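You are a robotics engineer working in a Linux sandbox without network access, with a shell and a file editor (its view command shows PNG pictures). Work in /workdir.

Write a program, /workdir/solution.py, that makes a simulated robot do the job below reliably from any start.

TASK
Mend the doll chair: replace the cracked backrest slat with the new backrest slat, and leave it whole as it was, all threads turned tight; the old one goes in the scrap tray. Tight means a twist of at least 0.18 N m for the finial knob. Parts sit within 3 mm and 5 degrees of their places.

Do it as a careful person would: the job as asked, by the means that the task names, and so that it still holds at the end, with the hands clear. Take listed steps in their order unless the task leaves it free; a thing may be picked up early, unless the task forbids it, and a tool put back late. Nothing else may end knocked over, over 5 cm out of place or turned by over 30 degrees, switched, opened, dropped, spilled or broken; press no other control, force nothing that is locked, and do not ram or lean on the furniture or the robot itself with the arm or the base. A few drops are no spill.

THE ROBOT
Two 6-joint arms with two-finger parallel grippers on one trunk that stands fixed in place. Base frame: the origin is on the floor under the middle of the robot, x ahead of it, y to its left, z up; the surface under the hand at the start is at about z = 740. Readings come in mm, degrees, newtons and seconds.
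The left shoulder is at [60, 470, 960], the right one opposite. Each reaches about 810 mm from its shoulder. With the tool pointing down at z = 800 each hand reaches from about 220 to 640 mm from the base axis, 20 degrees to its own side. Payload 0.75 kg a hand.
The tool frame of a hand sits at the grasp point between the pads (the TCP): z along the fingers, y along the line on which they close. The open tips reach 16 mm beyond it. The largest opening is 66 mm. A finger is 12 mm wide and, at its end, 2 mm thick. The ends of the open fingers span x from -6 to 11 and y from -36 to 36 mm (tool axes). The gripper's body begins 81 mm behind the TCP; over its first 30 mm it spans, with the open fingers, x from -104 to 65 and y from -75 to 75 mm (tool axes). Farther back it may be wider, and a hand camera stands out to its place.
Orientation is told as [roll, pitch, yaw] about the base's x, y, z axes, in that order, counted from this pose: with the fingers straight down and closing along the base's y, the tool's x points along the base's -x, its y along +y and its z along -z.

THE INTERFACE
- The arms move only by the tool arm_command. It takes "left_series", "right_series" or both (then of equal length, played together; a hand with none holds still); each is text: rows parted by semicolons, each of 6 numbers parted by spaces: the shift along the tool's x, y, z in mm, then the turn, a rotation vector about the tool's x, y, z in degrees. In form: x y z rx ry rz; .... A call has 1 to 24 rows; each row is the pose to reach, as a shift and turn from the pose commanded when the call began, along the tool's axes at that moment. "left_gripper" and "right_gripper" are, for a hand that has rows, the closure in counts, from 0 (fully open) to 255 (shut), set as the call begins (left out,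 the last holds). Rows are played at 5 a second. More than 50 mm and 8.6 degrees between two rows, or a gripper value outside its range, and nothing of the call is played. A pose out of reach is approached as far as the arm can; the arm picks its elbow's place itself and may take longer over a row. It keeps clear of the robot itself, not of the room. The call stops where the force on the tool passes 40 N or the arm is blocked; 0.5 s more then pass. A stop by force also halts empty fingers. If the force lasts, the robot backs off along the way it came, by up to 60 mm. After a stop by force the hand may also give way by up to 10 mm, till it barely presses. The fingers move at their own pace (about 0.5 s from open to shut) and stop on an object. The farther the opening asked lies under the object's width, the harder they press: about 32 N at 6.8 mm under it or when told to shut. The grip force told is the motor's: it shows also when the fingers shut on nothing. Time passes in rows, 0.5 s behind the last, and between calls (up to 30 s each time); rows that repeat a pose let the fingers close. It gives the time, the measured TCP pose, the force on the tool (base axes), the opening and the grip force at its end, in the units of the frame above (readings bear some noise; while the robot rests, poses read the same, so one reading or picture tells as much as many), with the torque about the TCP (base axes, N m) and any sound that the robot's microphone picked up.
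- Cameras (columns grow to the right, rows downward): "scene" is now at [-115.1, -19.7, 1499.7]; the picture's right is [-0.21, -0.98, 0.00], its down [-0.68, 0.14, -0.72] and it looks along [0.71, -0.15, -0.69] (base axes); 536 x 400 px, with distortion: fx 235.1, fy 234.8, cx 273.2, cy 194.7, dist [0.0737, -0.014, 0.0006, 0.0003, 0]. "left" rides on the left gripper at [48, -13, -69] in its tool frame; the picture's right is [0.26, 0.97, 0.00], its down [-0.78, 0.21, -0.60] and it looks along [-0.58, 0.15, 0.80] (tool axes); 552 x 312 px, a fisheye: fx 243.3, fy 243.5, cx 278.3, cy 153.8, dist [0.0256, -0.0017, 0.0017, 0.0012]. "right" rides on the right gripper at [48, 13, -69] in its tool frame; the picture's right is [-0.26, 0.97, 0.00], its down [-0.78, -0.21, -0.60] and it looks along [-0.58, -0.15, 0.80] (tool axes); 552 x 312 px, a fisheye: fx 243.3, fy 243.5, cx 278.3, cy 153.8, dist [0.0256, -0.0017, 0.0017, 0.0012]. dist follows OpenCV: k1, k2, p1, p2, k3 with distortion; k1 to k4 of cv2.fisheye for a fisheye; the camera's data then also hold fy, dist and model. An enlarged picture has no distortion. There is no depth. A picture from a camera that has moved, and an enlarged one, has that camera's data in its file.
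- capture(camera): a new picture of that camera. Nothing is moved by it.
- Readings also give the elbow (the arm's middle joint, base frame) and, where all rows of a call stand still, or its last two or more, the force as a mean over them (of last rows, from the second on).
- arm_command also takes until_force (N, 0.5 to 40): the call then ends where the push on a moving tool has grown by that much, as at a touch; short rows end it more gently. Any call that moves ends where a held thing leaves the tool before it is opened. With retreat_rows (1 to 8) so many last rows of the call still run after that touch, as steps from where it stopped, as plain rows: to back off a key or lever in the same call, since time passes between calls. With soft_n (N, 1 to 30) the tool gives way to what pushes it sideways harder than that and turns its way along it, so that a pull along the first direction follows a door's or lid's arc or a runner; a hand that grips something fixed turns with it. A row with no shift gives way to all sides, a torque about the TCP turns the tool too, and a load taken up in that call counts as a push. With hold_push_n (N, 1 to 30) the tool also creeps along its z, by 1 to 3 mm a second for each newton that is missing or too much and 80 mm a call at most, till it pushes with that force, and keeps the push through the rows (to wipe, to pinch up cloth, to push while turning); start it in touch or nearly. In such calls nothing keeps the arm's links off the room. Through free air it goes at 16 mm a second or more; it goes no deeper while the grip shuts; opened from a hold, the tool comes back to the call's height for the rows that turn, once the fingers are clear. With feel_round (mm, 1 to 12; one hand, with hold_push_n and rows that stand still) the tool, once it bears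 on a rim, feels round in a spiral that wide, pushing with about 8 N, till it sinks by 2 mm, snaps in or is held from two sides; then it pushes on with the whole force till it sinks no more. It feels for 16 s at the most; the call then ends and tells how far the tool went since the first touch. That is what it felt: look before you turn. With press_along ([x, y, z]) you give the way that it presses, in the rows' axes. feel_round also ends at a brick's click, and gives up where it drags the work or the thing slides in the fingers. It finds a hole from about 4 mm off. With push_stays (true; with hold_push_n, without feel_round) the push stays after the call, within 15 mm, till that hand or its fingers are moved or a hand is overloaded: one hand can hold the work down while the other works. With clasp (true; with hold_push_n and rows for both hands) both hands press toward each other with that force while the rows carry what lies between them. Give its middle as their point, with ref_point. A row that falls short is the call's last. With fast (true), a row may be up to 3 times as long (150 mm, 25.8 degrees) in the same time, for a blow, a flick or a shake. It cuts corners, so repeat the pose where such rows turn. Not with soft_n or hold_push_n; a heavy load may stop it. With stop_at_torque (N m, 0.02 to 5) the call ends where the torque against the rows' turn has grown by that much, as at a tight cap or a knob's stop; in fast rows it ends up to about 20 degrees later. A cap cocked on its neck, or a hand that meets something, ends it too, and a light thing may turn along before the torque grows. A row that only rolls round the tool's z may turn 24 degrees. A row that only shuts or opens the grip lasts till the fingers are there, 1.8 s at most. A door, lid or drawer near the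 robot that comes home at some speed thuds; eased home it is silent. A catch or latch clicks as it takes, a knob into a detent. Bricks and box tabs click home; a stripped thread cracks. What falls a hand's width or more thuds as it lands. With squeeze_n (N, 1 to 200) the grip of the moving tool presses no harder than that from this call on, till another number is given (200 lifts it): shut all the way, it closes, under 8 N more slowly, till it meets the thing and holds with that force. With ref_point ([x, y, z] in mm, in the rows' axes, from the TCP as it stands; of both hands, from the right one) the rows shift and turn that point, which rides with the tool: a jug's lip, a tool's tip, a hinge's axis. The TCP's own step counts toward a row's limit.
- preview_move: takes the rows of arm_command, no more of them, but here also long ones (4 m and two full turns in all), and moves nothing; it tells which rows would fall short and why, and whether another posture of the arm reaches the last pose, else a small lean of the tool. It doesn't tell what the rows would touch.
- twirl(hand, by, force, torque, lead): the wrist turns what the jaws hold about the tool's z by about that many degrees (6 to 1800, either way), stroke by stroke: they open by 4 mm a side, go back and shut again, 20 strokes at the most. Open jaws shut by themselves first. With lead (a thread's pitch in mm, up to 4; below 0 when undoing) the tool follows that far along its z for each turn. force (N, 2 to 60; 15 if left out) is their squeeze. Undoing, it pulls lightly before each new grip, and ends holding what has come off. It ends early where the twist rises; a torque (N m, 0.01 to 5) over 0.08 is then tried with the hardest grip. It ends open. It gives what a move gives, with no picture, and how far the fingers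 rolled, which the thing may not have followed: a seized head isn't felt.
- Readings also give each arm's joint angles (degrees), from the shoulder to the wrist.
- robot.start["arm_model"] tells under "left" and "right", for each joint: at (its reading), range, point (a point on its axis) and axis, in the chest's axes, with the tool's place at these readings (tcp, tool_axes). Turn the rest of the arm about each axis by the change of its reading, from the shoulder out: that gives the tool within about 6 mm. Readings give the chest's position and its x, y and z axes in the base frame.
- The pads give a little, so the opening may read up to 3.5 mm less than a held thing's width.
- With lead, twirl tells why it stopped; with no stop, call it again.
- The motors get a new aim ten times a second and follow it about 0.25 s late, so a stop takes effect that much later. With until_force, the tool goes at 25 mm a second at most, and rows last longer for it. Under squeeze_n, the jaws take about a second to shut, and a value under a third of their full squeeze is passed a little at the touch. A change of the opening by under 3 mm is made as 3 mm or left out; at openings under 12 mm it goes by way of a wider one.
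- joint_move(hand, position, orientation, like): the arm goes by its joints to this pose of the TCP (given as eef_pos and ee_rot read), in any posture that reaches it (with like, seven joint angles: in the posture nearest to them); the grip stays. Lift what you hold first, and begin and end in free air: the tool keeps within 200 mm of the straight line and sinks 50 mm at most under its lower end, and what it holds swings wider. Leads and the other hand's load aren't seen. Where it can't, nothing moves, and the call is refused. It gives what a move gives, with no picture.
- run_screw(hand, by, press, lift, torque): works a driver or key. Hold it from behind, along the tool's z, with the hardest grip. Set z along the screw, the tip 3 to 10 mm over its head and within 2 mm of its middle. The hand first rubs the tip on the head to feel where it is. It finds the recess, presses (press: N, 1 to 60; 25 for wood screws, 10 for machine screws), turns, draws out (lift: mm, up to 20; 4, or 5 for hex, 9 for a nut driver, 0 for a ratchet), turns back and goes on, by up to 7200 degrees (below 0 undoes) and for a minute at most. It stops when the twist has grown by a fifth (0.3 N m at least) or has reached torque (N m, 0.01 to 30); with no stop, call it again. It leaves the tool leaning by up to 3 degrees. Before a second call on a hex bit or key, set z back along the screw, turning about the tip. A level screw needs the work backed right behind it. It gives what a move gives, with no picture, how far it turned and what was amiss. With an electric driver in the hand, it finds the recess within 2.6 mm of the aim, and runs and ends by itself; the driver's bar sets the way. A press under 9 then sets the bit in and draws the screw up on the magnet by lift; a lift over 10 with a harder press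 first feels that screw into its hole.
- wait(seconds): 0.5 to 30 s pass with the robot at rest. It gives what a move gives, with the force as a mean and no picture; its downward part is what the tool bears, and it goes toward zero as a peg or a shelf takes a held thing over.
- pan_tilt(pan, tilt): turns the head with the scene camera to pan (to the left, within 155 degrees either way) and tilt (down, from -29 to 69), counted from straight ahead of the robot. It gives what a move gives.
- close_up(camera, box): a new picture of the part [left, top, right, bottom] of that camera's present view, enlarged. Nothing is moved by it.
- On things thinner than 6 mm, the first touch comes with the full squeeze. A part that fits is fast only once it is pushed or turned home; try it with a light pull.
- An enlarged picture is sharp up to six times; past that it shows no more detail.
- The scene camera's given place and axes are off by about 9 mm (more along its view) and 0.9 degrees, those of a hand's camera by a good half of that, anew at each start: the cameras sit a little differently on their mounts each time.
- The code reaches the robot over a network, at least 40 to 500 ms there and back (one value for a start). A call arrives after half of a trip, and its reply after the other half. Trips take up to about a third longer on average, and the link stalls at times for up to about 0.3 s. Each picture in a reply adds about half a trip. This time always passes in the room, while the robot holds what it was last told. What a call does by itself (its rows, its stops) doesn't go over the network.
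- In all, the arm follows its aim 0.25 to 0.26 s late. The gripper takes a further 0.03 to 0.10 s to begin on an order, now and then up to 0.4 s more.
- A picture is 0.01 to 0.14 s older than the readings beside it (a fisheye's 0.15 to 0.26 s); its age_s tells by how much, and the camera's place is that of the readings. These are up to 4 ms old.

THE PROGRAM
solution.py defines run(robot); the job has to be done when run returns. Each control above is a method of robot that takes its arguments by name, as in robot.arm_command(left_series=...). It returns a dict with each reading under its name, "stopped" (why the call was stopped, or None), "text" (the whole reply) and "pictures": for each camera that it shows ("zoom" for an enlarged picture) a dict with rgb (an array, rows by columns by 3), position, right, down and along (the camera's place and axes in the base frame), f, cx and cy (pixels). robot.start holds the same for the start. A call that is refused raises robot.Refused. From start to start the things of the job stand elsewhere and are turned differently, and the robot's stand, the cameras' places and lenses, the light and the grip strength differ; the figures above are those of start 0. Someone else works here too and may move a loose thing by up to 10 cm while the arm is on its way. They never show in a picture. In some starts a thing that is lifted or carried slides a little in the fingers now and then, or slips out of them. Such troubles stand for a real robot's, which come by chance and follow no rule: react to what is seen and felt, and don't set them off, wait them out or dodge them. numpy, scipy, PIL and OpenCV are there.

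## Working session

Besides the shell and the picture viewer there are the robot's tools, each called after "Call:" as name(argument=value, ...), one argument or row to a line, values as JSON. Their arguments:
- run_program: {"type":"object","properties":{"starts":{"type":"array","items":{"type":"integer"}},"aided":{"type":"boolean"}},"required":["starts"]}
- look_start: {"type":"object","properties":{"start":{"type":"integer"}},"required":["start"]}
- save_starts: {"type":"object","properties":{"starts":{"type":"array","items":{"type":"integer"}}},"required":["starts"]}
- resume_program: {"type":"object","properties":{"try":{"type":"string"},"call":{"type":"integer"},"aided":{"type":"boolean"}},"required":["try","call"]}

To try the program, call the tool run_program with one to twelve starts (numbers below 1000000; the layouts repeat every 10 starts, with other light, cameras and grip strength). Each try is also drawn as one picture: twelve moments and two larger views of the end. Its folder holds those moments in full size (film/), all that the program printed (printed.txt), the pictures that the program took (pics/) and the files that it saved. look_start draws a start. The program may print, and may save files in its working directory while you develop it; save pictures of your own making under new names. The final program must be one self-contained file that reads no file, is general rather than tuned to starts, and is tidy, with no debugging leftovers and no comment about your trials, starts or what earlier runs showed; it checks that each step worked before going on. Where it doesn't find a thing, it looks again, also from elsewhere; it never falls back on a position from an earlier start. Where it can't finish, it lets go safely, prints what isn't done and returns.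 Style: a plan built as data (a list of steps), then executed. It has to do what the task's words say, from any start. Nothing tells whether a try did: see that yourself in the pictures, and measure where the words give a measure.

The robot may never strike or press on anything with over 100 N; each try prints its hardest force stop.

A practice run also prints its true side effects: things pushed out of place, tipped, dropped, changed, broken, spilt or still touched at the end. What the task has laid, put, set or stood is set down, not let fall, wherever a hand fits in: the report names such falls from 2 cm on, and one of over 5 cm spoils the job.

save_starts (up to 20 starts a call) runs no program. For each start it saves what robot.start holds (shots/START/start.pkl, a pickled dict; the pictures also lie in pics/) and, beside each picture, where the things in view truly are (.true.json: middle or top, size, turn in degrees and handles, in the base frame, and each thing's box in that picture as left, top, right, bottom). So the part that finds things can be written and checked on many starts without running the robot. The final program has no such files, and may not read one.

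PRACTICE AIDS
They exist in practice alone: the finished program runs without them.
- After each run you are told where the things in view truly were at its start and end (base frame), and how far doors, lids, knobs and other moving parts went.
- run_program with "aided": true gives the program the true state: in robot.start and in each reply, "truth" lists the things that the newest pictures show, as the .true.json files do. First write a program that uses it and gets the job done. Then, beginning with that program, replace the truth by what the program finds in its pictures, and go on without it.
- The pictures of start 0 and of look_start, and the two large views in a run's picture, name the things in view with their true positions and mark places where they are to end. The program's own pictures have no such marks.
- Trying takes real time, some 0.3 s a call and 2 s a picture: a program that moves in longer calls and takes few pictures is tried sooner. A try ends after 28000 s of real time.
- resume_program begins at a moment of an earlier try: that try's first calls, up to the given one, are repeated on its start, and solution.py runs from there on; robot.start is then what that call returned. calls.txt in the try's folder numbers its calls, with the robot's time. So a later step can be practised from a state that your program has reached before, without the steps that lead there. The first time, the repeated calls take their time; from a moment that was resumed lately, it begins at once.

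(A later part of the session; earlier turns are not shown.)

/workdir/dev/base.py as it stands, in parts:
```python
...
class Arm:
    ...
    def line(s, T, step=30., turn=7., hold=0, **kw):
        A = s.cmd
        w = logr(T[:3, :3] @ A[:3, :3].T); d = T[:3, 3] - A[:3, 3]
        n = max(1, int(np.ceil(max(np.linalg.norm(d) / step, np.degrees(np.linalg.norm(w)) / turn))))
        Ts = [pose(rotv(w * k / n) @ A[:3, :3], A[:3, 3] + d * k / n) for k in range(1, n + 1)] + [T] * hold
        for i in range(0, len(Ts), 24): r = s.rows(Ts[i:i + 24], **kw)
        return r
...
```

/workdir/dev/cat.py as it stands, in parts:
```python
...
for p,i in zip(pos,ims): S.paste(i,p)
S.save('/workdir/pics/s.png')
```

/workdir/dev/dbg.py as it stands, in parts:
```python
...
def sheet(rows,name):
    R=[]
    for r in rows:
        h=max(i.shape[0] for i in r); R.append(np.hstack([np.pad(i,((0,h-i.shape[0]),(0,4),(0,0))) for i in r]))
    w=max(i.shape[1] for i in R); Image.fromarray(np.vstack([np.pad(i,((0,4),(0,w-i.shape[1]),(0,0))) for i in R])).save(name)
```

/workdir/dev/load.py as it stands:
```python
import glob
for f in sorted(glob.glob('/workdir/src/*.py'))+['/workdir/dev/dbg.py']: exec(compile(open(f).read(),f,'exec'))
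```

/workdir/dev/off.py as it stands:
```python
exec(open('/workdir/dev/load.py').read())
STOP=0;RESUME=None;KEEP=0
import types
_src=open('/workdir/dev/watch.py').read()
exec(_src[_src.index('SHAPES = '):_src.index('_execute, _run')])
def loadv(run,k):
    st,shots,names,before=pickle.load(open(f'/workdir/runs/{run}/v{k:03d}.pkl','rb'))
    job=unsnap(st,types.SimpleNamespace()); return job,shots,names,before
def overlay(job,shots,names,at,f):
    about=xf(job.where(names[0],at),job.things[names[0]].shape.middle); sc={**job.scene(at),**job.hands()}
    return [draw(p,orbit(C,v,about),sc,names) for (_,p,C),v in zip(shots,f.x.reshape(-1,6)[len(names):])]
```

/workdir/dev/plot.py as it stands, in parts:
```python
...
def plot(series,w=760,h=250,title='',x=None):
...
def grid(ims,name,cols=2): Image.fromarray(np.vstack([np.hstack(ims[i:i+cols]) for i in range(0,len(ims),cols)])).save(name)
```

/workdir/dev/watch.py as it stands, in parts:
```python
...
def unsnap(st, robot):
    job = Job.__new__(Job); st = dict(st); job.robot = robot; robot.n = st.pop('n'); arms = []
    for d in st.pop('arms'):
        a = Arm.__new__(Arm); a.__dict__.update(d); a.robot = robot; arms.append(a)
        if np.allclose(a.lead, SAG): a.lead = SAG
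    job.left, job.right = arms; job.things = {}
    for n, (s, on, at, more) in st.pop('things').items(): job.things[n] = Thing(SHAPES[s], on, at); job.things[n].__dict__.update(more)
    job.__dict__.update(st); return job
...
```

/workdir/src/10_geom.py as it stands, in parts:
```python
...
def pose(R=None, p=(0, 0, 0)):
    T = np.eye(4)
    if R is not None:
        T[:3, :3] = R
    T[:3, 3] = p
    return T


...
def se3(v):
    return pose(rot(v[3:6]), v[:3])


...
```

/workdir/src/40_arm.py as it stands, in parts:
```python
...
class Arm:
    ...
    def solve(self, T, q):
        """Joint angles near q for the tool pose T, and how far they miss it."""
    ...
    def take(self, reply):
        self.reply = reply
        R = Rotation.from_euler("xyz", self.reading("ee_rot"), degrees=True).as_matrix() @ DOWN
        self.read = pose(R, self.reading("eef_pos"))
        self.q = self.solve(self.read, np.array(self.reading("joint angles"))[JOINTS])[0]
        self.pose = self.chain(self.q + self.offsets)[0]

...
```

```bash
cd /workdir; for s in 20; do sed -n '/== step 4/,/Traceback/p' runs/026_start$s/printed.txt | cut -c1-330; done; echo; grep -n "could not\|== step\|STOP" runs/026_start2[123]/printed.txt | cut -c15-150 | grep -v "torque grew"; ls runs/026_start22 | grep -v "^v0\|^step"
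```

```text
== step 4 call 41 t 69 real 130 done: turn the chair toward both hands
    sight left 0.87
  v006 c49 t84 look ok | chair r17/17,s109/112 d[-0.7 0.4 -0.8 -0.  0.1 -0.2] | left knob r46/59,s29/31 d[-0.2 -0.3 1.3 -0. -0.2 -0.3] rel[-75.1 -0.3 242.3  0.  -0.2 22.2]
     settle 3 [ 0.6  0.4 -1.1  0.1  0.3 -0.1];     sink [-0.5  0.6 -0.7  0.2  0.3 -0.3] F [4.2, 3.1, 0.5]
   r-315:q-149,T-0.06,o24.6   r-315:q-149,T-0.05,o24.6   r-315:q-149,T-0.07,o24.6  v007 c66 t131 look ok | chair r54/54,s115/121 d[0.5 2.9 -0.4 -0. -0.1 -0.4] | left knob r69/75,s28/31 d[-0.3 0.2 0.4 -0.1 0.4 -0.6] rel[-74.6  -0.1 245.3  0.5  0.3 -159.4]
     settle 2 [-0.9  0.8 -0.7 -0.2  0.2  0.2];     sink [-1.3  0.7 -0.1 -0.2  0.2  0.1] F [5.9, 2.7, 1.4]
   r-315:q-147,T-0.04,o24.6   r-315:q-147,T-0.08,o24.6   r-315:q-147,T-0.08,o24.6   r-315:q-147,T-0.05,o24.9   [call 78 t 174.9   heard: thud ]
   r-236:q-68,T-0.06,o0.0could not unscrew the left knob: the left knob does not turn with the fingers
    sight left 0.88
  v008 c91 t200 look FAIL | chair r24/24,s142/148,l87/88 d[1.3 -1.6 -0.6 -0.  0.  0.1] | left knob r10/73,s6/31,l1/37 d[-0.7  1.3 19.4 -0.6 -0.1 -10. ] rel[-73.9  -1.  266.4  -0.3  0.8 -170.3]

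== step 5 call 91 t 200 real 406 done: unscrew the left knob
    search15 False no guesses
    search140 False no guesses
Traceback (most recent call last):

21/printed.txt:3:== step 1 call 5 t 7 real 16 done: find the chair
21/printed.txt:12:== step 2 call 17 t 34 real 49 done: learn how the right arm's readings err
21/printed.txt:16:== step 3 call 26 t 48 real 67 done: find the cracked slat, the new slat and the scrap tray
21/printed.txt:21:== step 4 call 41 t 85 real 152 done: turn the chair toward both hands
21/printed.txt:29:== step 5 call 83 t 217 real 449 done: unscrew the left knob
21/printed.txt:34:== step 6 call 95 t 244 real 507 done: lay the left knob aside
21/printed.txt:39:== step 7 call 123 t 338 real 687 done: unscrew the right knob
21/printed.txt:44:== step 8 call 136 t 368 real 743 done: lay the right knob aside
21/printed.txt:53:== step 9 call 163 t 424 real 815 done: lay the rail aside
21/printed.txt:61:== step 10 call 188 t 477 real 888 done: lay the sound slat aside
21/printed.txt:70:== step 11 call 213 t 533 real 962 done: put the cracked slat in the scrap tray
21/printed.txt:83:== step 12 call 246 t 595 real 1050 done: fit the new slat
21/printed.txt:93:could not put the sound slat back: the sound slat did not enter
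21/printed.txt:101:could not put the sound slat back: the sound slat did not enter
21/printed.txt:111:could not put the sound slat back: the sound slat is not seated
21/printed.txt:116:== step 13 call 345 t 784 real 1334 done: put the sound slat back
21/printed.txt:129:== step 14 call 382 t 858 real 1435 done: put the rail back
21/printed.txt:141:== step 15 call 420 t 931 real 1537 done: put the right knob back
21/printed.txt:144:   r315:q156,T0.04,o23.2   r315:q156,T0.03,o23.0   r315:q156,T0.01,o23.0   r315:q156,T0.04,o23.0   r315:q156,T0.02,o2
21/printed.txt:146:   r315:q-149,T-0.13,o23.2   r-0:q-149,T-0.05,o38.2   [call 447 t 1029.2 STOP stopped in row 5 (right hand): the torq
21/printed.txt:150:== step 16 call 461 t 1047 real 1757 done: tighten the right knob
21/printed.txt:160:could not put the left knob back: the left knob did not enter
21/printed.txt:168:could not put the left knob back: the left knob did not enter
21/printed.txt:176:could not put the left knob back: the left knob did not enter
21/printed.txt:184:could not put the left knob back: the left knob did not enter
22/printed.txt:3:== step 1 call 5 t 6 real 14 done: find the chair
22/printed.txt:12:== step 2 call 17 t 27 real 45 done: learn how the right arm's readings err
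22/printed.txt:16:== step 3 call 26 t 37 real 60 done: find the cracked slat, the new slat and the scrap tray
22/printed.txt:21:== step 4 call 42 t 68 real 132 done: turn the chair toward both hands
22/printed.txt:29:== step 5 call 86 t 182 real 390 done: unscrew the left knob
22/printed.txt:34:== step 6 call 98 t 202 real 441 done: lay the left knob aside
22/printed.txt:39:== step 7 call 126 t 283 real 624 done: unscrew the right knob
22/printed.txt:44:== step 8 call 139 t 306 real 669 done: lay the right knob aside
22/printed.txt:53:== step 9 call 167 t 352 real 725 done: lay the rail aside
22/printed.txt:61:== step 10 call 192 t 393 real 775 done: lay the sound slat aside
22/printed.txt:70:== step 11 call 218 t 439 real 838 done: put the cracked slat in the scrap tray
22/printed.txt:80:could not fit the new slat: the new slat did not enter
22/printed.txt:93:== step 12 call 289 t 535 real 997 done: fit the new slat
22/printed.txt:107:== step 13 call 336 t 605 real 1105 done: put the sound slat back
22/printed.txt:120:== step 14 call 375 t 660 real 1189 done: put the rail back
22/printed.txt:132:== step 15 call 415 t 720 real 1290 done: put the right knob back
22/printed.txt:135:   r315:q161,T0.05,o22.7   r315:q161,T0.07,o22.4   r315:q161,T0.07,o22.4   r315:q160,T0.08,o22.4   r180:q26,T0.04,o22
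22/printed.txt:136:   r315:q-142,T-0.1,o22.7   r-0:q-143,T-0.05,o37.5   [call 442 t 813.2 STOP stopped in row 6 (right hand): the torque
22/printed.txt:140:== step 16 call 455 t 826 real 1538 done: tighten the right knob
22/printed.txt:152:== step 17 call 494 t 884 real 1620 done: put the left knob back
22/printed.txt:161:   r180:q13,T0.09,o24.6   r315:q148,T0.1,o24.6   r315:q148,T0.09,o24.6   [call 550 t 1036.8 STOP stopped in row 6 (ri
22/printed.txt:162:   r315:q-153,T-0.15,o24.6   r-0:q-153,T-0.02,o37.8   [call 552 t 1039.9 STOP stopped in row 5 (right hand): the torq
22/printed.txt:166:== step 18 call 566 t 1053 real 1961 done: tighten the left knob
22/printed.txt:173:== step 19 call 585 t 1094 real 2043 done: put the chair back where it stood
22/printed.txt:175:== step 20 call 587 t 1100 real 2049 done: clear the hands
23/printed.txt:3:== step 1 call 5 t 7 real 15 done: find the chair
23/printed.txt:12:== step 2 call 17 t 28 real 46 done: learn how the right arm's readings err
23/printed.txt:16:== step 3 call 26 t 38 real 60 done: find the cracked slat, the new slat and the scrap tray
23/printed.txt:21:== step 4 call 42 t 69 real 124 done: turn the chair toward both hands
23/printed.txt:31:== step 5 call 95 t 198 real 404 done: unscrew the left knob
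23/printed.txt:36:== step 6 call 107 t 218 real 453 done: lay the left knob aside
23/printed.txt:41:== step 7 call 135 t 301 real 629 done: unscrew the right knob
23/printed.txt:46:== step 8 call 147 t 322 real 671 done: lay the right knob aside
23/printed.txt:55:== step 9 call 175 t 366 real 725 done: lay the rail aside
23/printed.txt:63:== step 10 call 200 t 407 real 774 done: lay the sound slat aside
23/printed.txt:72:== step 11 call 228 t 460 real 845 done: put the cracked slat in the scrap tray
23/printed.txt:85:== step 12 call 264 t 514 real 936 done: fit the new slat
23/printed.txt:98:== step 13 call 302 t 571 real 1024 done: put the sound slat back
23/printed.txt:111:== step 14 call 339 t 620 real 1094 done: put the rail back
23/printed.txt:115:could not put the right knob back: the fingers did not close on the right knob
23/printed.txt:130:== step 15 call 399 t 719 real 1235 done: put the right knob back
23/printed.txt:133:   r315:q160,T0.05,o23.0   r315:q160,T0.05,o22.9   r315:q160,T0.07,o22.8   r315:q160,T0.12,o22.8   r270:q115,T0.06,o2
23/printed.txt:137:== step 16 call 433 t 812 real 1455 done: tighten the right knob
23/printed.txt:149:== step 17 call 471 t 867 real 1538 done: put the left knob back
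23/printed.txt:152:   r315:q148,T0.07,o24.7   r315:q147,T0.03,o24.7   r315:q147,T0.07,o24.7   r270:q102,T0.1,o24.8   r315:q147,T0.1,o24.
23/printed.txt:156:== step 18 call 506 t 963 real 1726 done: tighten the left knob
23/printed.txt:163:== step 19 call 524 t 998 real 1798 done: put the chair back where it stood
23/printed.txt:165:== step 20 call 526 t 1004 real 1803 done: clear the hands
calls.txt
film
film.png
log.pkl
pics
printed.txt
solution.py
```

View /workdir/runs/026_start22/film.png

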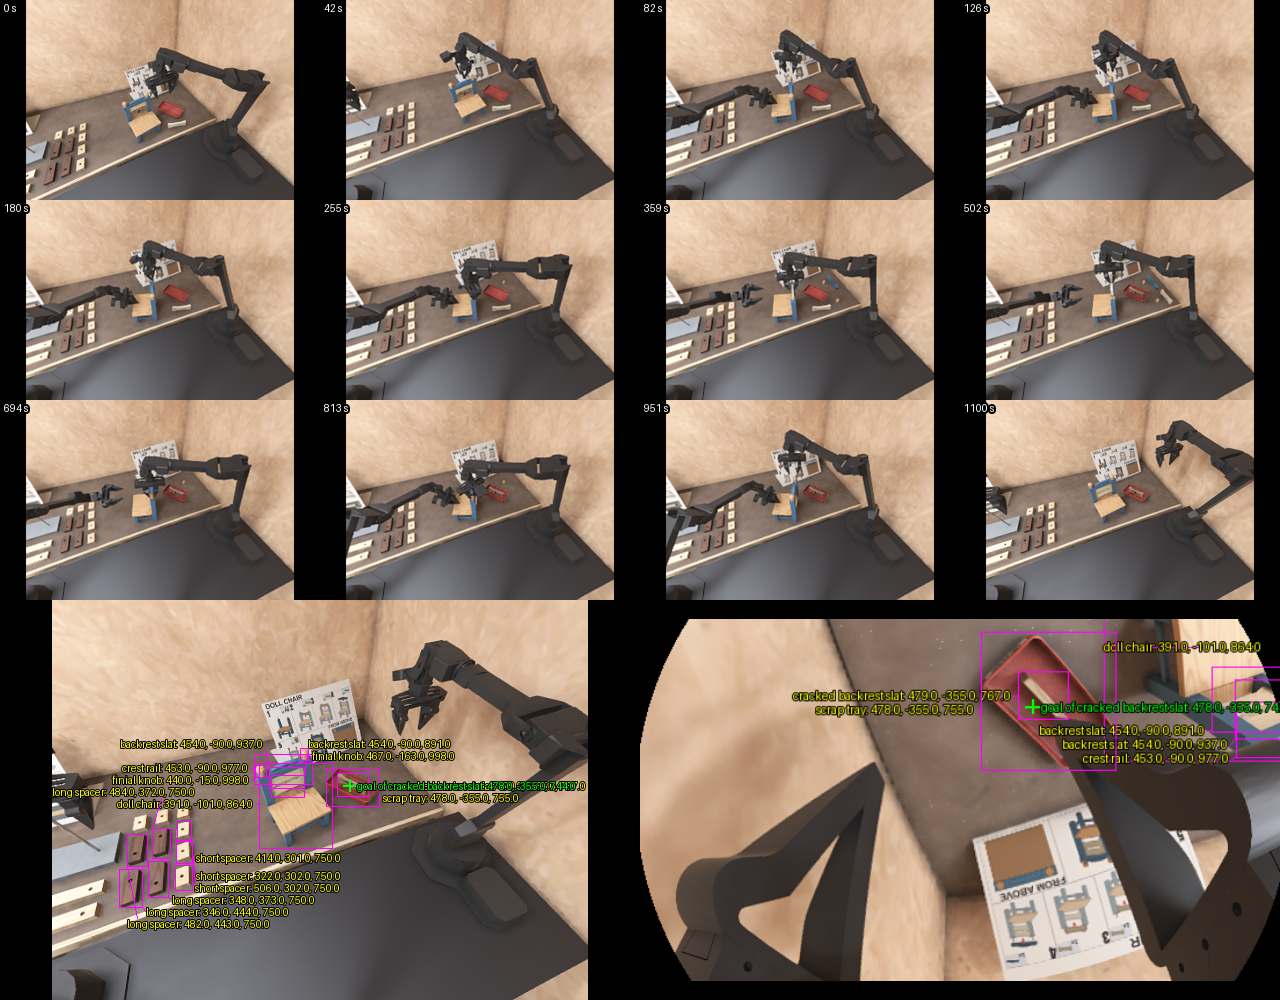

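```bash
cd /workdir; sed -n '84,116p;151,168p' runs/026_start21/printed.txt | sed -E 's/chair r[^|]*\| //; s/  +/ /g' | cut -c1-220; echo; sed -n '71,93p' runs/026_start22/printed.txt | sed -E 's/chair r[^|]*\| //; s/  +/ /g' | cut -c1-220; echo;  sed -n '112,120p' runs/026_start23/printed.txt | sed -E 's/  +/ /g' | cut -c1-220
```

```text
 v035 c248 t602 search15 ok | sound slat r71/73 d[0.8 -0.6 0.1 -0.4 0. 0.1]
 v036 c251 t607 look ok | sound slat r173/182 d[-0.9 1. 0. -0.2 0. 0. ]
 settle 2 [-0. -0. 0.3 -0. 0.1 0.1]; sink [-0.3 0.3 0.2 -0. 0.1 0.1] F [0.8, -1.0, 1.6]
 v037 c261 t628 look ok | sound slat r60/62,s38/44,l49/71 d[1.1 -0.6 0.7 -0.5 0.1 0.2] rel[0.5 -2. 276.1 -0.5 0.5 0.4]
 settle 2 [-0.2 0.9 -0.3 -0.3 -0.1 0. ]; v038 c266 t636 look ok | sound slat r60/61,s26/52,l85/117 d[-1. 1.1 -1.3 1.4 0.1 0. ] rel[-0.3 0.5 255.4 1.6 0.4 0. ]
 sink [-2.6 3.7 -3.9 -0.3 0.5 0.1] F [1.8, 2.5, 5.0]
 v039 c270 t644 look ok | sound slat r61/62,s22/28,l113/139 d[-0.6 -0.3 0.6 -0.5 0.6 -0.3] rel[3.5 -2.7 221.5 -0.1 0.3 -0.1]
 sink [-2.4 2.9 9.7 1.1 -0.5 0.2] F [-1.4, 0.7, 11.9]
 v040 c274 t649 look ok | sound slat r86/94,s29/31,l111/140 d[0.1 -1.1 0.3 -1.5 -0. -0.1] rel[2.9 -4. 221.2 -2.8 0.2 0.1]
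could not put the sound slat back: the sound slat did not enter
 sight left 0.72
 v041 c284 t673 look ok | sound slat r59/62,s28/50,l71/81 d[0.1 0.8 -0.1 1.4 -0.2 0.1] rel[-4.9 3.9 265.4 1.4 0.4 -0.1]
 settle 6 [-0.8 0.1 -0.2 -0.1 -0.1 -0. ]; v042 c293 t692 look ok | sound slat r60/62,s29/51,l91/123 d[-0.2 0.7 -0.7 0.9 0.2 0.1] rel[0.8 0.7 255.9 0.9 0.3 0. ]
 sink [-1.1 2.9 -1.9 -0.2 0.1 -0.1] F [1.7, 2.4, 1.0]
 v043 c297 t698 look ok | sound slat r64/68,s24/30,l114/143 d[-0. -0.4 0.2 -0.8 0. -0.1] rel[2.1 -2.8 223. -0.6 0. -0.2]
 sink [-1.7 2. 9.1 1. -0.5 0.3] F [-0.2, 0.0, 12.2]
 v044 c301 t703 look ok | sound slat r61/70,s28/30,l113/139 d[-0.2 0. -0. -0. 0.1 -0.1] rel[2.1 -2.3 221.3 -1.1 0.2 0.2]
could not put the sound slat back: the sound slat did not enter
 sight left 0.73
 v045 c311 t728 look ok | sound slat r60/62,s33/49,l68/81 d[0.2 -0.2 0.5 -0.2 -0.2 0. ] rel[-1.8 2.2 267.7 1.1 0.4 0.1]
 settle 3 [ 0.3 0.3 -0.4 0.1 0.3 -0. ]; v046 c317 t738 look ok | sound slat r61/63,s29/49,l94/130 d[-0.1 0.5 -1.1 0.5 0.2 0.1] rel[0.4 -0.2 255.5 0.4 -0.1 0.1]
 sink [-0.4 1. -0.8 -0.3 0.1 0.1] F [1.2, 1.2, 1.5]
 v047 c321 t744 look ok | sound slat r63/65,s26/33,l110/143 d[0.1 -0.2 0.2 -0.5 0. -0.1] rel[0.8 -1.2 224.3 -0.2 0. 0.1]
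 sink [-1. 0.4 -1.7 0.1 -0.2 0.1] F [1.5, 0.5, 1.8]
 v048 c325 t749 look ok | sound slat r55/55,s22/43,l101/128 d[-0.3 -0. -0. -0. 0.2 -0.2] rel[0.9 -0.2 210.4 -0.1 0.3 -0.2]
 sink [ 0.1 0.3 2.4 0.2 0.3 -0.2] F [2.2, -0.5, 4.9]
 v049 c331 t759 look ok | sound slat r89/96,s38/53,l87/87 d[-0.2 -2.4 0.5 -2.9 0.1 -0.2] rel[-0.2 -2.4 174.5 -2.9 0.1 -0.2]
could not put the sound slat back: the sound slat is not seated
 sight left 0.71
 v050 c342 t784 look ok | sound slat r95/102,s41/63,l86/86 d[-0.1 0.7 -0.1 1. 0. 0.2] rel[-0.3 -1.7 174.3 -1.9 0.1 -0. ]
 v051 c345 t784 look ok | sound slat r95/102,s42/63,l86/86 d[0. 0. 0. 0. -0. -0.] rel[-0.3 -1.6 174.3 -1.9 0.1 -0. ]

== step 13 call 345 t 784 real 1334 done: put the sound slat back
 v068 c464 t1058 search15 ok | left knob r30/37 d[1. -0.1 0.7 -0. 0. 0.2]
 v069 c467 t1064 look ok | left knob r69/74 d[-1. 0.2 -0.7 -0.3 -0. -0.2]
 settle 2 [ 0.7 0.1 0.2 0.1 -0. -0.1]; sink [ 2.1 2.1 0.4 0.1 0.1 -0. ] F [1.0, -1.3, 1.1]
 v070 c478 t1088 look ok | left knob r49/57,s19/22,l22/29 d[1.4 -0.1 0.4 -0. -0.4 -0.1] rel[-72.3 -3.5 272.1 -0.2 -0.5 0.4]
 settle 4 [-0.1 0.6 -0.3 -0. -0.2 0.2]; v071 c485 t1101 look ok | left knob r46/56,s17/20,l27/34 d[-0. 0. -0.1 -0.1 -0.3 0.4] rel[-74.2 -0.3 257.1 0. -0.2 0.5]
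 sink [-1.4 1. 0. 0.3 0.2 0.2] F [4.9, 3.9, 1.5]
 v072 c489 t1105 look ok | left knob r51/58,s16/22,l28/34 d[0. -0. 0. -0. 0.1 -1. ] rel[-73.5 -0.5 253.1 -0.2 -0.1 -0.8]
 sink [ 0.4 0.1 3.7 0.2 -0.5 -0.6] F [4.8, 3.4, 2.9]
 v073 c493 t1109 look ok | left knob r51/58,s21/22,l29/34 d[0.2 0.1 -0.1 0.2 -0.8 0.8] rel[-74.8 0.2 248.3 -0.2 -0.4 0.3]
could not put the left knob back: the left knob did not enter
 sight left 0.86
 v074 c504 t1135 look ok | left knob r53/58,s20/20,l25/29 d[-0.8 -0. -0. -0.1 2.7 -0. ] rel[-71.8 -2.1 276.2 -0.5 1.7 0.6]
 settle 6 [ 0.4 -0.5 -0.5 -0.1 0.1 0.1]; v075 c513 t1154 look ok | left knob r50/58,s19/22,l29/34 d[0.1 0. -0. -0. -0. 0.1] rel[-75.1 0. 256.8 0.2 -0.1 0.2]
 sink [-0.7 1.1 0.2 0.1 0.2 0.2] F [5.7, 4.0, 1.0]
 v076 c517 t1158 look ok | left knob r48/58,s19/23,l28/34 d[0. 0. -0.1 0.1 -0.2 -0.1] rel[-74.1 -0.8 253.2 0.1 -0.4 0.1]
 sink [-0.2 0.3 3.5 0.3 -0.4 -0. ] F [6.9, 3.8, 2.4]
 v077 c521 t1162 look ok | left knob r50/58,s21/22,l30/34 d[0.2 0.1 0. 0.3 -0.5 0.1] rel[-74.8 -0.1 248.2 -0.2 -0.3 -0. ]
could not put the left knob back: the left knob did not enter

 v028 c220 t443 search15 ok | new slat r61/61 d[0.4 -2.4 0.5 -0.4 0. -0.1]
 v029 c223 t448 look ok | new slat r156/167 d[-2. 0.3 -0.2 -0.1 -0.2 -0. ]
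 settle 2 [ 0.5 0.7 -0.7 0. 0.1 0.1]; sink [-0.1 1.4 1.8 0.1 0.1 0.3] F [1.1, -0.3, 1.3]
 v030 c234 t466 look ok | new slat r87/89,s43/55,l60/77 d[0.4 0.3 -1.3 0.5 0.3 0.3] rel[-1.3 -1.3 273.7 0.6 0.1 -0.2]
 settle 4 [ 0.1 0.3 0.5 -0.2 -0.1 -0. ]; v031 c241 t476 look ok | new slat r80/81,s48/55,l87/124 d[-0.7 -0.1 -0.6 -0.4 0.5 0. ] rel[-0.7 -0.6 256.6 -0.2 0.7 0. ]
 sink [-2.4 2. 0.7 0.1 0.4 0. ] F [-0.6, 1.8, 0.9]
 v032 c245 t480 look ok | new slat r82/83,s44/56,l112/144 d[0.2 0.1 -0.4 -0.2 -0.1 -0. ] rel[3.2 -1.2 225.4 -0.1 -0.5 0.2]
 sink [-1.2 2.1 9. 1.3 -0.6 0.3] F [0.2, 0.2, 13.8]
 v033 c249 t482 look ok | new slat r81/84,s49/53,l120/141 d[0. -0.1 0.2 -0.3 -0. -0.1] rel[1.8 -2.7 221.2 -1.7 0.1 0.2]
could not fit the new slat: the new slat did not enter
 sight left 0.79
 v034 c260 t503 look ok | new slat r88/90,s47/60,l76/100 d[0.2 -0. 1.2 0.4 -0.2 0.1] rel[1.6 1.8 262.3 1.9 -0.1 -0.3]
 settle 3 [-0.1 -0.4 0.3 -0. -0.3 -0. ]; v035 c266 t510 look ok | new slat r84/85,s50/54,l77/125 d[-0. -0.1 -0.5 -0.1 0.1 0. ] rel[0.7 0.8 257.3 -0.1 0.4 -0.5]
 settle 2 [ 0.1 0.5 0.1 -0.3 0. -0.1]; v036 c271 t516 look ok | new slat r78/80,s49/56,l80/127 d[0.8 -0. -0.4 -0.2 -0.1 0. ] rel[1.4 -1.1 257. -0. 0.1 -0.4]
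 settle 1 [ 0.4 0.1 -0.7 -0.4 0.2 0. ]; v037 c275 t519 look ok | new slat r77/78,s45/57,l105/133 d[-1.1 -0. -0.4 -0.1 0.2 -0. ] rel[-1. 0.6 256.1 0.5 0. -0.1]
 sink [-0. 1.1 3. 0.6 -0.3 -0. ] F [3.5, 3.7, 1.0]
 v038 c279 t523 look ok | new slat r82/84,s49/54,l118/144 d[-0. 0.1 -0.1 -0. -0. -0. ] rel[0.4 -1.7 227.7 -0.8 0.1 0.2]
 sink [-1.2 0. 4. 0.2 -0.4 0.2] F [2.1, 1.5, -0.2]
 v039 c283 t526 look ok | new slat r79/81,s40/51,l111/134 d[0. -0. -0.4 -0.2 0. 0. ] rel[0.9 -0.3 216.1 -0.5 0.3 0.2]
 sink [ 0.4 0.8 7.8 0.4 -0.7 -0. ] F [-0.7, -1.9, 2.3]
 v040 c289 t535 look ok | new slat r101/105,s27/27,l54/57 d[1.1 -0.2 0.2 -0.1 0.3 0.1] rel[1.1 -0.2 128.2 -0.1 0.3 0.1]

== step 12 call 289 t 535 real 997 done: fit the new slat

 v050 c341 t624 search15 ok | right knob r28/36 d[0.8 0. 0.9 -0.1 0. -0.1]
 v051 c344 t628 look ok | right knob r68/77 d[-0.6 -0.2 -0.6 -0.3 -0.2 -0.1]
 settle 2 [-0.5 -0. -0.1 0.2 0.1 0.1]; sink [ 0.2 1.7 0.4 0.4 -0. 0.1] F [1.4, 0.0, 1.8]
could not put the right knob back: the fingers did not close on the right knob
 sight left 0.89
 v052 c360 t662 look FAIL | chair r79/82,s133/139,l81/85 d[2.3 -0.5 -0.2 -0.1 -0.3 0. ] | right knob r2/73,s2/28,l8/44 d[-2.6 0.3 13.4 0.4 0.3 -1.5] rel[72.4 0.3 254.4 0.4 0.3 -1.5]
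 search15 False no guesses
 v053 c362 t666 search140 ok | right knob r29/32 d[27.5 -52.2 0. 0. 0.1 0.5]
 v054 c365 t670 look ok | right knob r69/74 d[-1.2 0.6 -0.4 -0.2 -0.1 0. ]
```

```bash
cd /workdir; cat > dev/lag.py <<'EOF'
exec(open('/workdir/dev/off.py').read())
import sys
def lags(run):
    job=unsnap(pickle.load(open(f'/workdir/runs/{run}/step02.pkl','rb')),types.SimpleNamespace()); n0=job.robot.n; a=job.right
    log=pickle.load(open(f'/workdir/runs/{run}/log.pkl','rb')); C=a.commanded; out=[]
    for n,name,kw,r in log:
        if n<=n0 or name!='arm_command' or 'right_series' not in kw: continue
        rows=[np.array(x.split(),float) for x in kw['right_series'].split(';')]
        a.take(r); C=a.read if r['stopped'] else C@se3(rows[-1])
        qc=a.solve(C,a.q)[0]; out.append((n,r['time'],len(rows),qc,a.q.copy(),a.pose.copy(),r['right_opening'],r['right_ft_force'],r.get('truth'),kw))
    return job,out
if __name__=='__main__':
    job,out=lags(sys.argv[1]); lo,hi=int(sys.argv[2]),int(sys.argv[3])
    for n,t,k,qc,q,P,o,F,tr,kw in out:
        if lo<=n<=hi: print(n,f't{t:.0f} rows{k}','lead',(qc-q).round(2),'q',q.round(2)[:5],int(q[5]),'p',P[:3,3].round(1),o,F)
EOF
python3 dev/lag.py 026_start22 497 552 | sed -E 's/  +/ /g'
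```

```text
497 t895 rows16 lead [-0.14 -0.97 1.29 -0.49 -0.39 0.67] q [ 36.55 28.61 48.73 5.58 102.99] 59 p [ 453.5 -174.3 1060.7] 42.7 [1.2, 1.8, 0.7]
498 t896 rows3 lead [-0.1 -1.44 1.17 -0.57 -0.59 0.82] q [ 36.51 28.53 51.64 5.66 100.93] 59 p [ 453.5 -174.4 1046.5] 42.7 [2.8, 2.2, 1.1]
501 t899 rows10 lead [ 0.15 -2.07 2.15 -0.22 -0.95 0.74] q [ 36.64 28.45 52.52 5.08 100.48] 59 p [ 453.3 -175.6 1042.6] 42.7 [6.5, 3.6, 1.8]
502 t902 rows10 lead [ 0.34 -1.78 1.39 -0.35 -0.4 0.88] q [36.36 26.88 54.82 4.79 99.21] 60 p [ 452.1 -180.7 1044.2] 42.7 [5.8, 4.4, 1.5]
503 t904 rows10 lead [ 0.23 -1.62 1.34 -0.39 -0.54 0.87] q [36.47 25.87 63.15 4.83 91.9 ] 60 p [ 450.6 -180.5 1009.3] 42.7 [4.1, 3.2, 1.2]
504 t908 rows12 lead [ 0.21 -1.47 1.02 -0.47 -0.46 -0.06] q [36.51 25.7 63.5 4.86 91.74] -163 p [ 449.6 -180.7 1008.9] 37.8 [1.1, 1.2, -0.1]
505 t913 rows17 lead [ 0.53 -1.29 0.63 -0.33 -0.9 1.78] q [36.18 25.51 63.91 4.75 92.18] 149 p [ 449.1 -185.1 1008.4] 24.6 [1.2, -1.0, 1.7]
506 t915 rows3 lead [ 0.24 -1.25 0.56 -0.27 0.04 1.06] q [36.46 25.47 63.97 4.69 91.24] 150 p [ 450.2 -181.5 1008.3] 42.7 [5.6, 3.5, 0.7]
507 t917 rows8 lead [ 0.1 -0.88 1.59 -0.46 -0.92 0.54] q [ 36.45 28.01 50.45 5.06 102.21] 149 p [ 453.1 -178. 1057.1] 42.7 [-1.4, -0.5, 0.5]
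508 t921 rows16 lead [ 0. -0.91 1.16 -0.54 -0.22 0.62] q [ 36.44 28.74 48.54 5.46 103.52] 59 p [ 453.4 -176.1 1060.6] 42.7 [2.5, 2.8, 2.6]
509 t922 rows3 lead [ 0.01 -1.09 0.82 -0.35 -0.31 0.7 ] q [ 36.44 28.35 51.79 5.26 101.28] 58 p [ 453.2 -177.1 1047.3] 42.7 [2.4, 1.6, 1.0]
512 t925 rows10 lead [ 0.29 -1.97 1.74 -0.14 -0.77 0.82] q [36.39 27.24 54.77 5. 99.57] 59 p [ 451. -180.3 1041.4] 42.7 [4.8, 3.4, 1.1]
513 t927 rows10 lead [ 0.48 -1.89 1.69 -0.24 -0.61 0.95] q [36.23 25.97 55.98 4.75 98.85] 59 p [ 450.3 -183.6 1045.8] 42.7 [5.4, 3.9, 1.8]
514 t930 rows10 lead [ 0.34 -1.64 1.56 -0.41 -0.71 0.98] q [36.49 25.69 56.16 4.84 99. ] 59 p [ 447.6 -182.5 1047.3] 42.7 [6.5, 3.5, 2.0]
515 t932 rows10 lead [ 0.2 -1.58 1.55 -0.01 -0.61 0.84] q [36.59 25.77 56.11 4.3 98.87] 60 p [ 448.8 -182.9 1046.8] 42.7 [4.9, 4.0, 1.6]
516 t935 rows10 lead [ 0.13 -1.65 1.25 -0.14 -0.31 0.84] q [36.66 25.13 64.47 4.43 91.22] 60 p [ 448.3 -182. 1008.6] 42.7 [5.3, 4.0, 1.4]
517 t938 rows12 lead [ 0.15 -1.42 1.05 -0.43 -0.29 0.03] q [36.66 24.87 64.71 4.67 91.12] -164 p [ 447.1 -181.8 1009.6] 37.8 [4.9, 2.9, 1.6]
518 t944 rows17 lead [ 0.56 -1.36 0.86 -0.26 -0.84 1.85] q [36.24 24.81 64.91 4.54 91.67] 149 p [ 447.4 -186.6 1009.1] 24.6 [2.6, -1.3, -0.4]
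519 t945 rows3 lead [ 0.22 -1.34 0.86 -0.19 -0.76 1.11] q [36.58 24.78 64.9 4.47 91.59] 149 p [ 446.1 -184.3 1009.3] 42.7 [0.6, -0.3, -0.5]
520 t947 rows8 lead [-0.11 -0.81 1.26 -0.29 -0.92 0.27] q [ 36.55 26.79 52.7 4.89 101.45] 149 p [ 449. -180.7 1055.8] 42.7 [-4.6, -3.5, -1.6]
521 t951 rows16 lead [-0.06 -1.05 1.73 -0.63 -0.97 0.72] q [ 36.39 27.74 49.87 5.51 103.53] 58 p [ 449.6 -179.2 1062.3] 42.7 [-1.7, -0.8, -1.6]
522 t952 rows3 lead [-0.05 -1.6 1.56 -0.64 -0.52 0.8 ] q [ 36.38 27.76 52.87 5.52 100.77] 58 p [ 451.4 -177.9 1046.7] 42.7 [3.6, 2.4, 1.1]
525 t955 rows10 lead [ 0.18 -1.84 1.66 -0.45 -0.74 0.79] q [36.45 26.46 55.9 5.31 99.13] 58 p [ 448. -180.7 1042.1] 42.7 [3.4, 2.0, 1.0]
526 t958 rows10 lead [ 0.29 -1.7 1.53 -0.22 -0.7 0.99] q [36.28 25.24 57.13 4.45 98.56] 58 p [ 448. -186. 1046.] 42.7 [5.0, 4.0, 1.9]
527 t960 rows10 lead [ 0.34 -1.76 1.54 -0.18 -0.56 1.04] q [36.29 25.31 57.11 4.51 98.42] 59 p [ 448.4 -185.4 1045.5] 42.7 [6.1, 4.0, 2.8]
528 t963 rows10 lead [ 0.2 -1.6 1.24 -0.07 -0.43 0.85] q [36.49 25.12 57.41 4.46 98.36] 59 p [ 446.7 -184.8 1045.5] 42.7 [5.8, 4.4, 2.5]
529 t966 rows11 lead [ 0.15 -1.39 1.37 -0.18 -0.49 0.83] q [36.54 24.27 65.23 4.57 91.13] 59 p [ 446.2 -184.2 1011.9] 42.7 [4.3, 3.3, 1.5]
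530 t969 rows12 lead [ 0.11 -1.29 0.7 -0.27 0.05 0.23] q [36.6 24.15 65.93 4.61 90.5 ] -165 p [ 445.4 -184. 1009.2] 37.8 [3.1, 2.5, -0.1]
531 t975 rows17 lead [ 0.45 -1.26 0.61 -0.2 -1.21 1.43] q [36.25 24.11 66.03 4.58 91.76] 148 p [ 443.4 -189.2 1009.1] 24.6 [-2.0, -2.5, 0.1]
532 t976 rows3 lead [ 0.34 -1.26 0.68 -0.25 -0.79 1.05] q [36.35 24.11 65.96 4.63 91.35] 149 p [ 444.2 -187.4 1009.4] 42.7 [-0.7, -0.5, -0.8]
533 t979 rows8 lead [ 0.08 -0.5 0.45 -0.33 -0.2 0.45] q [ 36.31 25.8 54.6 4.93 100.3 ] 148 p [ 448.1 -183.7 1054.4] 42.7 [-6.0, -3.5, -2.5]
534 t982 rows16 lead [-0.04 -0.85 1.32 -0.46 -0.78 0.54] q [ 36.33 26.84 51.41 5.35 102.92] 58 p [ 447.7 -181.9 1062. ] 42.7 [-1.8, -1.6, -0.6]
535 t984 rows3 lead [ 0.01 -1.23 0.86 -0.53 -0.12 0.55] q [36.28 26.73 54.65 5.42 99.97] 58 p [ 449.3 -181. 1046.3] 42.7 [4.9, 4.0, 2.3]
538 t987 rows10 lead [ 0.31 -1.79 1.68 -0.2 -0.84 0.93] q [36.34 25.12 57.97 5.06 98.45] 57 p [ 444.7 -185.2 1042.7] 42.7 [5.3, 3.2, 1.9]
539 t989 rows10 lead [ 0.33 -1.54 1.18 -0.31 -0.41 0.98] q [36.38 23.84 59.58 4.77 97.39] 58 p [ 442.9 -187.4 1045. ] 42.7 [5.3, 3.5, 1.6]
540 t992 rows11 lead [ 0.24 -1.34 1.31 -0.24 -0.58 0.86] q [36.47 23.12 67.17 4.7 90.36] 58 p [ 442.2 -187.3 1011.3] 42.7 [4.2, 3.2, 0.7]
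541 t995 rows12 lead [ 0.23 -1.31 0.85 -0.32 -0.29 0.18] q [36.5 23.06 67.65 4.72 89.98] -165 p [ 441.5 -187.4 1009.2] 37.8 [3.7, 2.5, 0.4]
542 t999 rows11 lead [ 0.29 -1.28 0.74 0.03 0.23 1.38] q [36.43 23.07 67.7 4.4 89.58] 13 p [ 443.6 -187.9 1008.9] 24.6 [3.9, 1.9, 0.3]
543 t1002 rows10 lead [ 0.23 -1.22 0.72 -0.22 -0.26 0.08] q [36.51 22.97 67.79 4.63 89.95] -165 p [ 441.3 -187.9 1009.2] 37.8 [3.2, 2.4, 0.8]
544 t1008 rows24 lead [ 0.34 -1.18 0.58 -0.19 0.1 1.62] q [36.39 22.98 67.86 4.59 89.71] -20 p [ 442.5 -188.3 1008.8] 24.6 [4.3, 2.3, -0.6]
545 t1014 rows24 lead [ 0.37 -1.18 0.55 -0.13 -0.19 1.46] q [36.35 22.93 67.97 4.58 89.89] 147 p [ 441.9 -189.3 1008.7] 24.6 [5.0, 0.3, 0.5]
546 t1018 rows16 lead [ 0.18 -1.17 0.74 -0.37 -0.08 -0.06] q [36.55 22.92 67.76 4.77 89.78] -165 p [ 441.3 -186.8 1009.8] 37.8 [3.6, 2.0, 0.4]
547 t1025 rows24 lead [ 0.37 -1.11 0.59 -0.16 -0.05 1.34] q [36.36 22.91 67.85 4.56 89.87] -19 p [ 442.3 -188.9 1009.5] 24.6 [3.6, 1.1, 0.1]
548 t1031 rows24 lead [ 0.32 -1.18 0.65 -0.1 -0.16 1.41] q [36.4 22.92 67.86 4.55 89.86] 148 p [ 442.1 -188.8 1009.3] 24.6 [3.9, 0.6, 0.2]
549 t1035 rows16 lead [ 0.26 -1.12 0.63 -0.37 -0.42 -0.1 ] q [36.47 22.88 67.88 4.78 90.12] -165 p [ 440.4 -188.3 1009.6] 37.8 [-0.6, -0.7, -1.2]
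550 t1037 rows24 lead [0. 0. 0. 0. 0. 0.] q [36.42 22.82 67.96 4.64 90.17] -153 p [ 440.5 -189.3 1009.6] 24.6 [-1.2, -0.3, 0.7]
551 t1038 rows3 lead [-0.02 0.01 -0.02 0.05 0.06 0.38] q [36.45 22.81 67.98 4.59 90.11] -153 p [ 440.6 -189.2 1009.6] 37.8 [0.8, 1.3, 1.2]
552 t1040 rows24 lead [0. 0. 0. 0. 0. 0.] q [36.43 22.8 67.97 4.63 90.14] -150 p [ 440.5 -189.2 1009.7] 24.6 [0.0, 0.8, 1.0]
```

```bash
cd /workdir; cat > dev/lag2.py <<'EOF'
exec(open('/workdir/dev/lag.py').read().split("if __name__")[0])
import matplotlib; matplotlib.use('Agg'); import matplotlib.pyplot as plt
runs=sys.argv[1:]; f,ax=plt.subplots(len(runs),1,figsize=(13,3.2*len(runs)))
for a,run in zip(ax,runs):
    job,out=lags(run); n=[o[0] for o in out]; L=np.array([o[3]-o[4] for o in out])
    for j in range(6): a.plot(n,L[:,j],'.-',lw=.4,ms=3,label=f'q{j}')
    a.set_ylim(-3,3); a.grid(); a.set_title(run)
ax[0].legend(ncol=6); plt.tight_layout(); plt.savefig('/workdir/pics/s.png',dpi=90)
EOF
python3 dev/lag2.py 026_start21 026_start22 026_start23
```

```text
Traceback (most recent call last):
  File "/workdir/dev/lag2.py", line 2, in <module>
    import matplotlib; matplotlib.use('Agg'); import matplotlib.pyplot as plt
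    ^^^^^^^^^^^^^^^^^
ModuleNotFoundError: No module named 'matplotlib'
```

```bash
cd /workdir; cat > dev/lag2.py <<'EOF'
exec(open('/workdir/dev/lag.py').read().split("if __name__")[0])
runs=sys.argv[1:]; ims=[]
cols=[(255,0,0),(0,160,0),(0,0,255),(200,0,200),(230,150,0),(0,0,0)]
for run in runs:
    job,out=lags(run); n=np.array([o[0] for o in out]); L=np.array([o[3]-o[4] for o in out])
    im=np.full((300,1250,3),255,np.uint8)
    for v in range(-2,3): cv2.line(im,(0,150-55*v),(1250,150-55*v),(200,200,200),1)
    for k in range(0,600,100): cv2.putText(im,str(k),(2*k,295),0,.4,(0,0,0))
    for j in range(6):
        for x,y in zip(n,L[:,j]): cv2.circle(im,(int(2*x),int(150-55*y)),2,cols[j],-1)
    ims.append([im])
sheet(ims,'/workdir/pics/s.png')
EOF
python3 dev/lag2.py 026_start21 026_start22 026_start23
```

```text
(no output)
```

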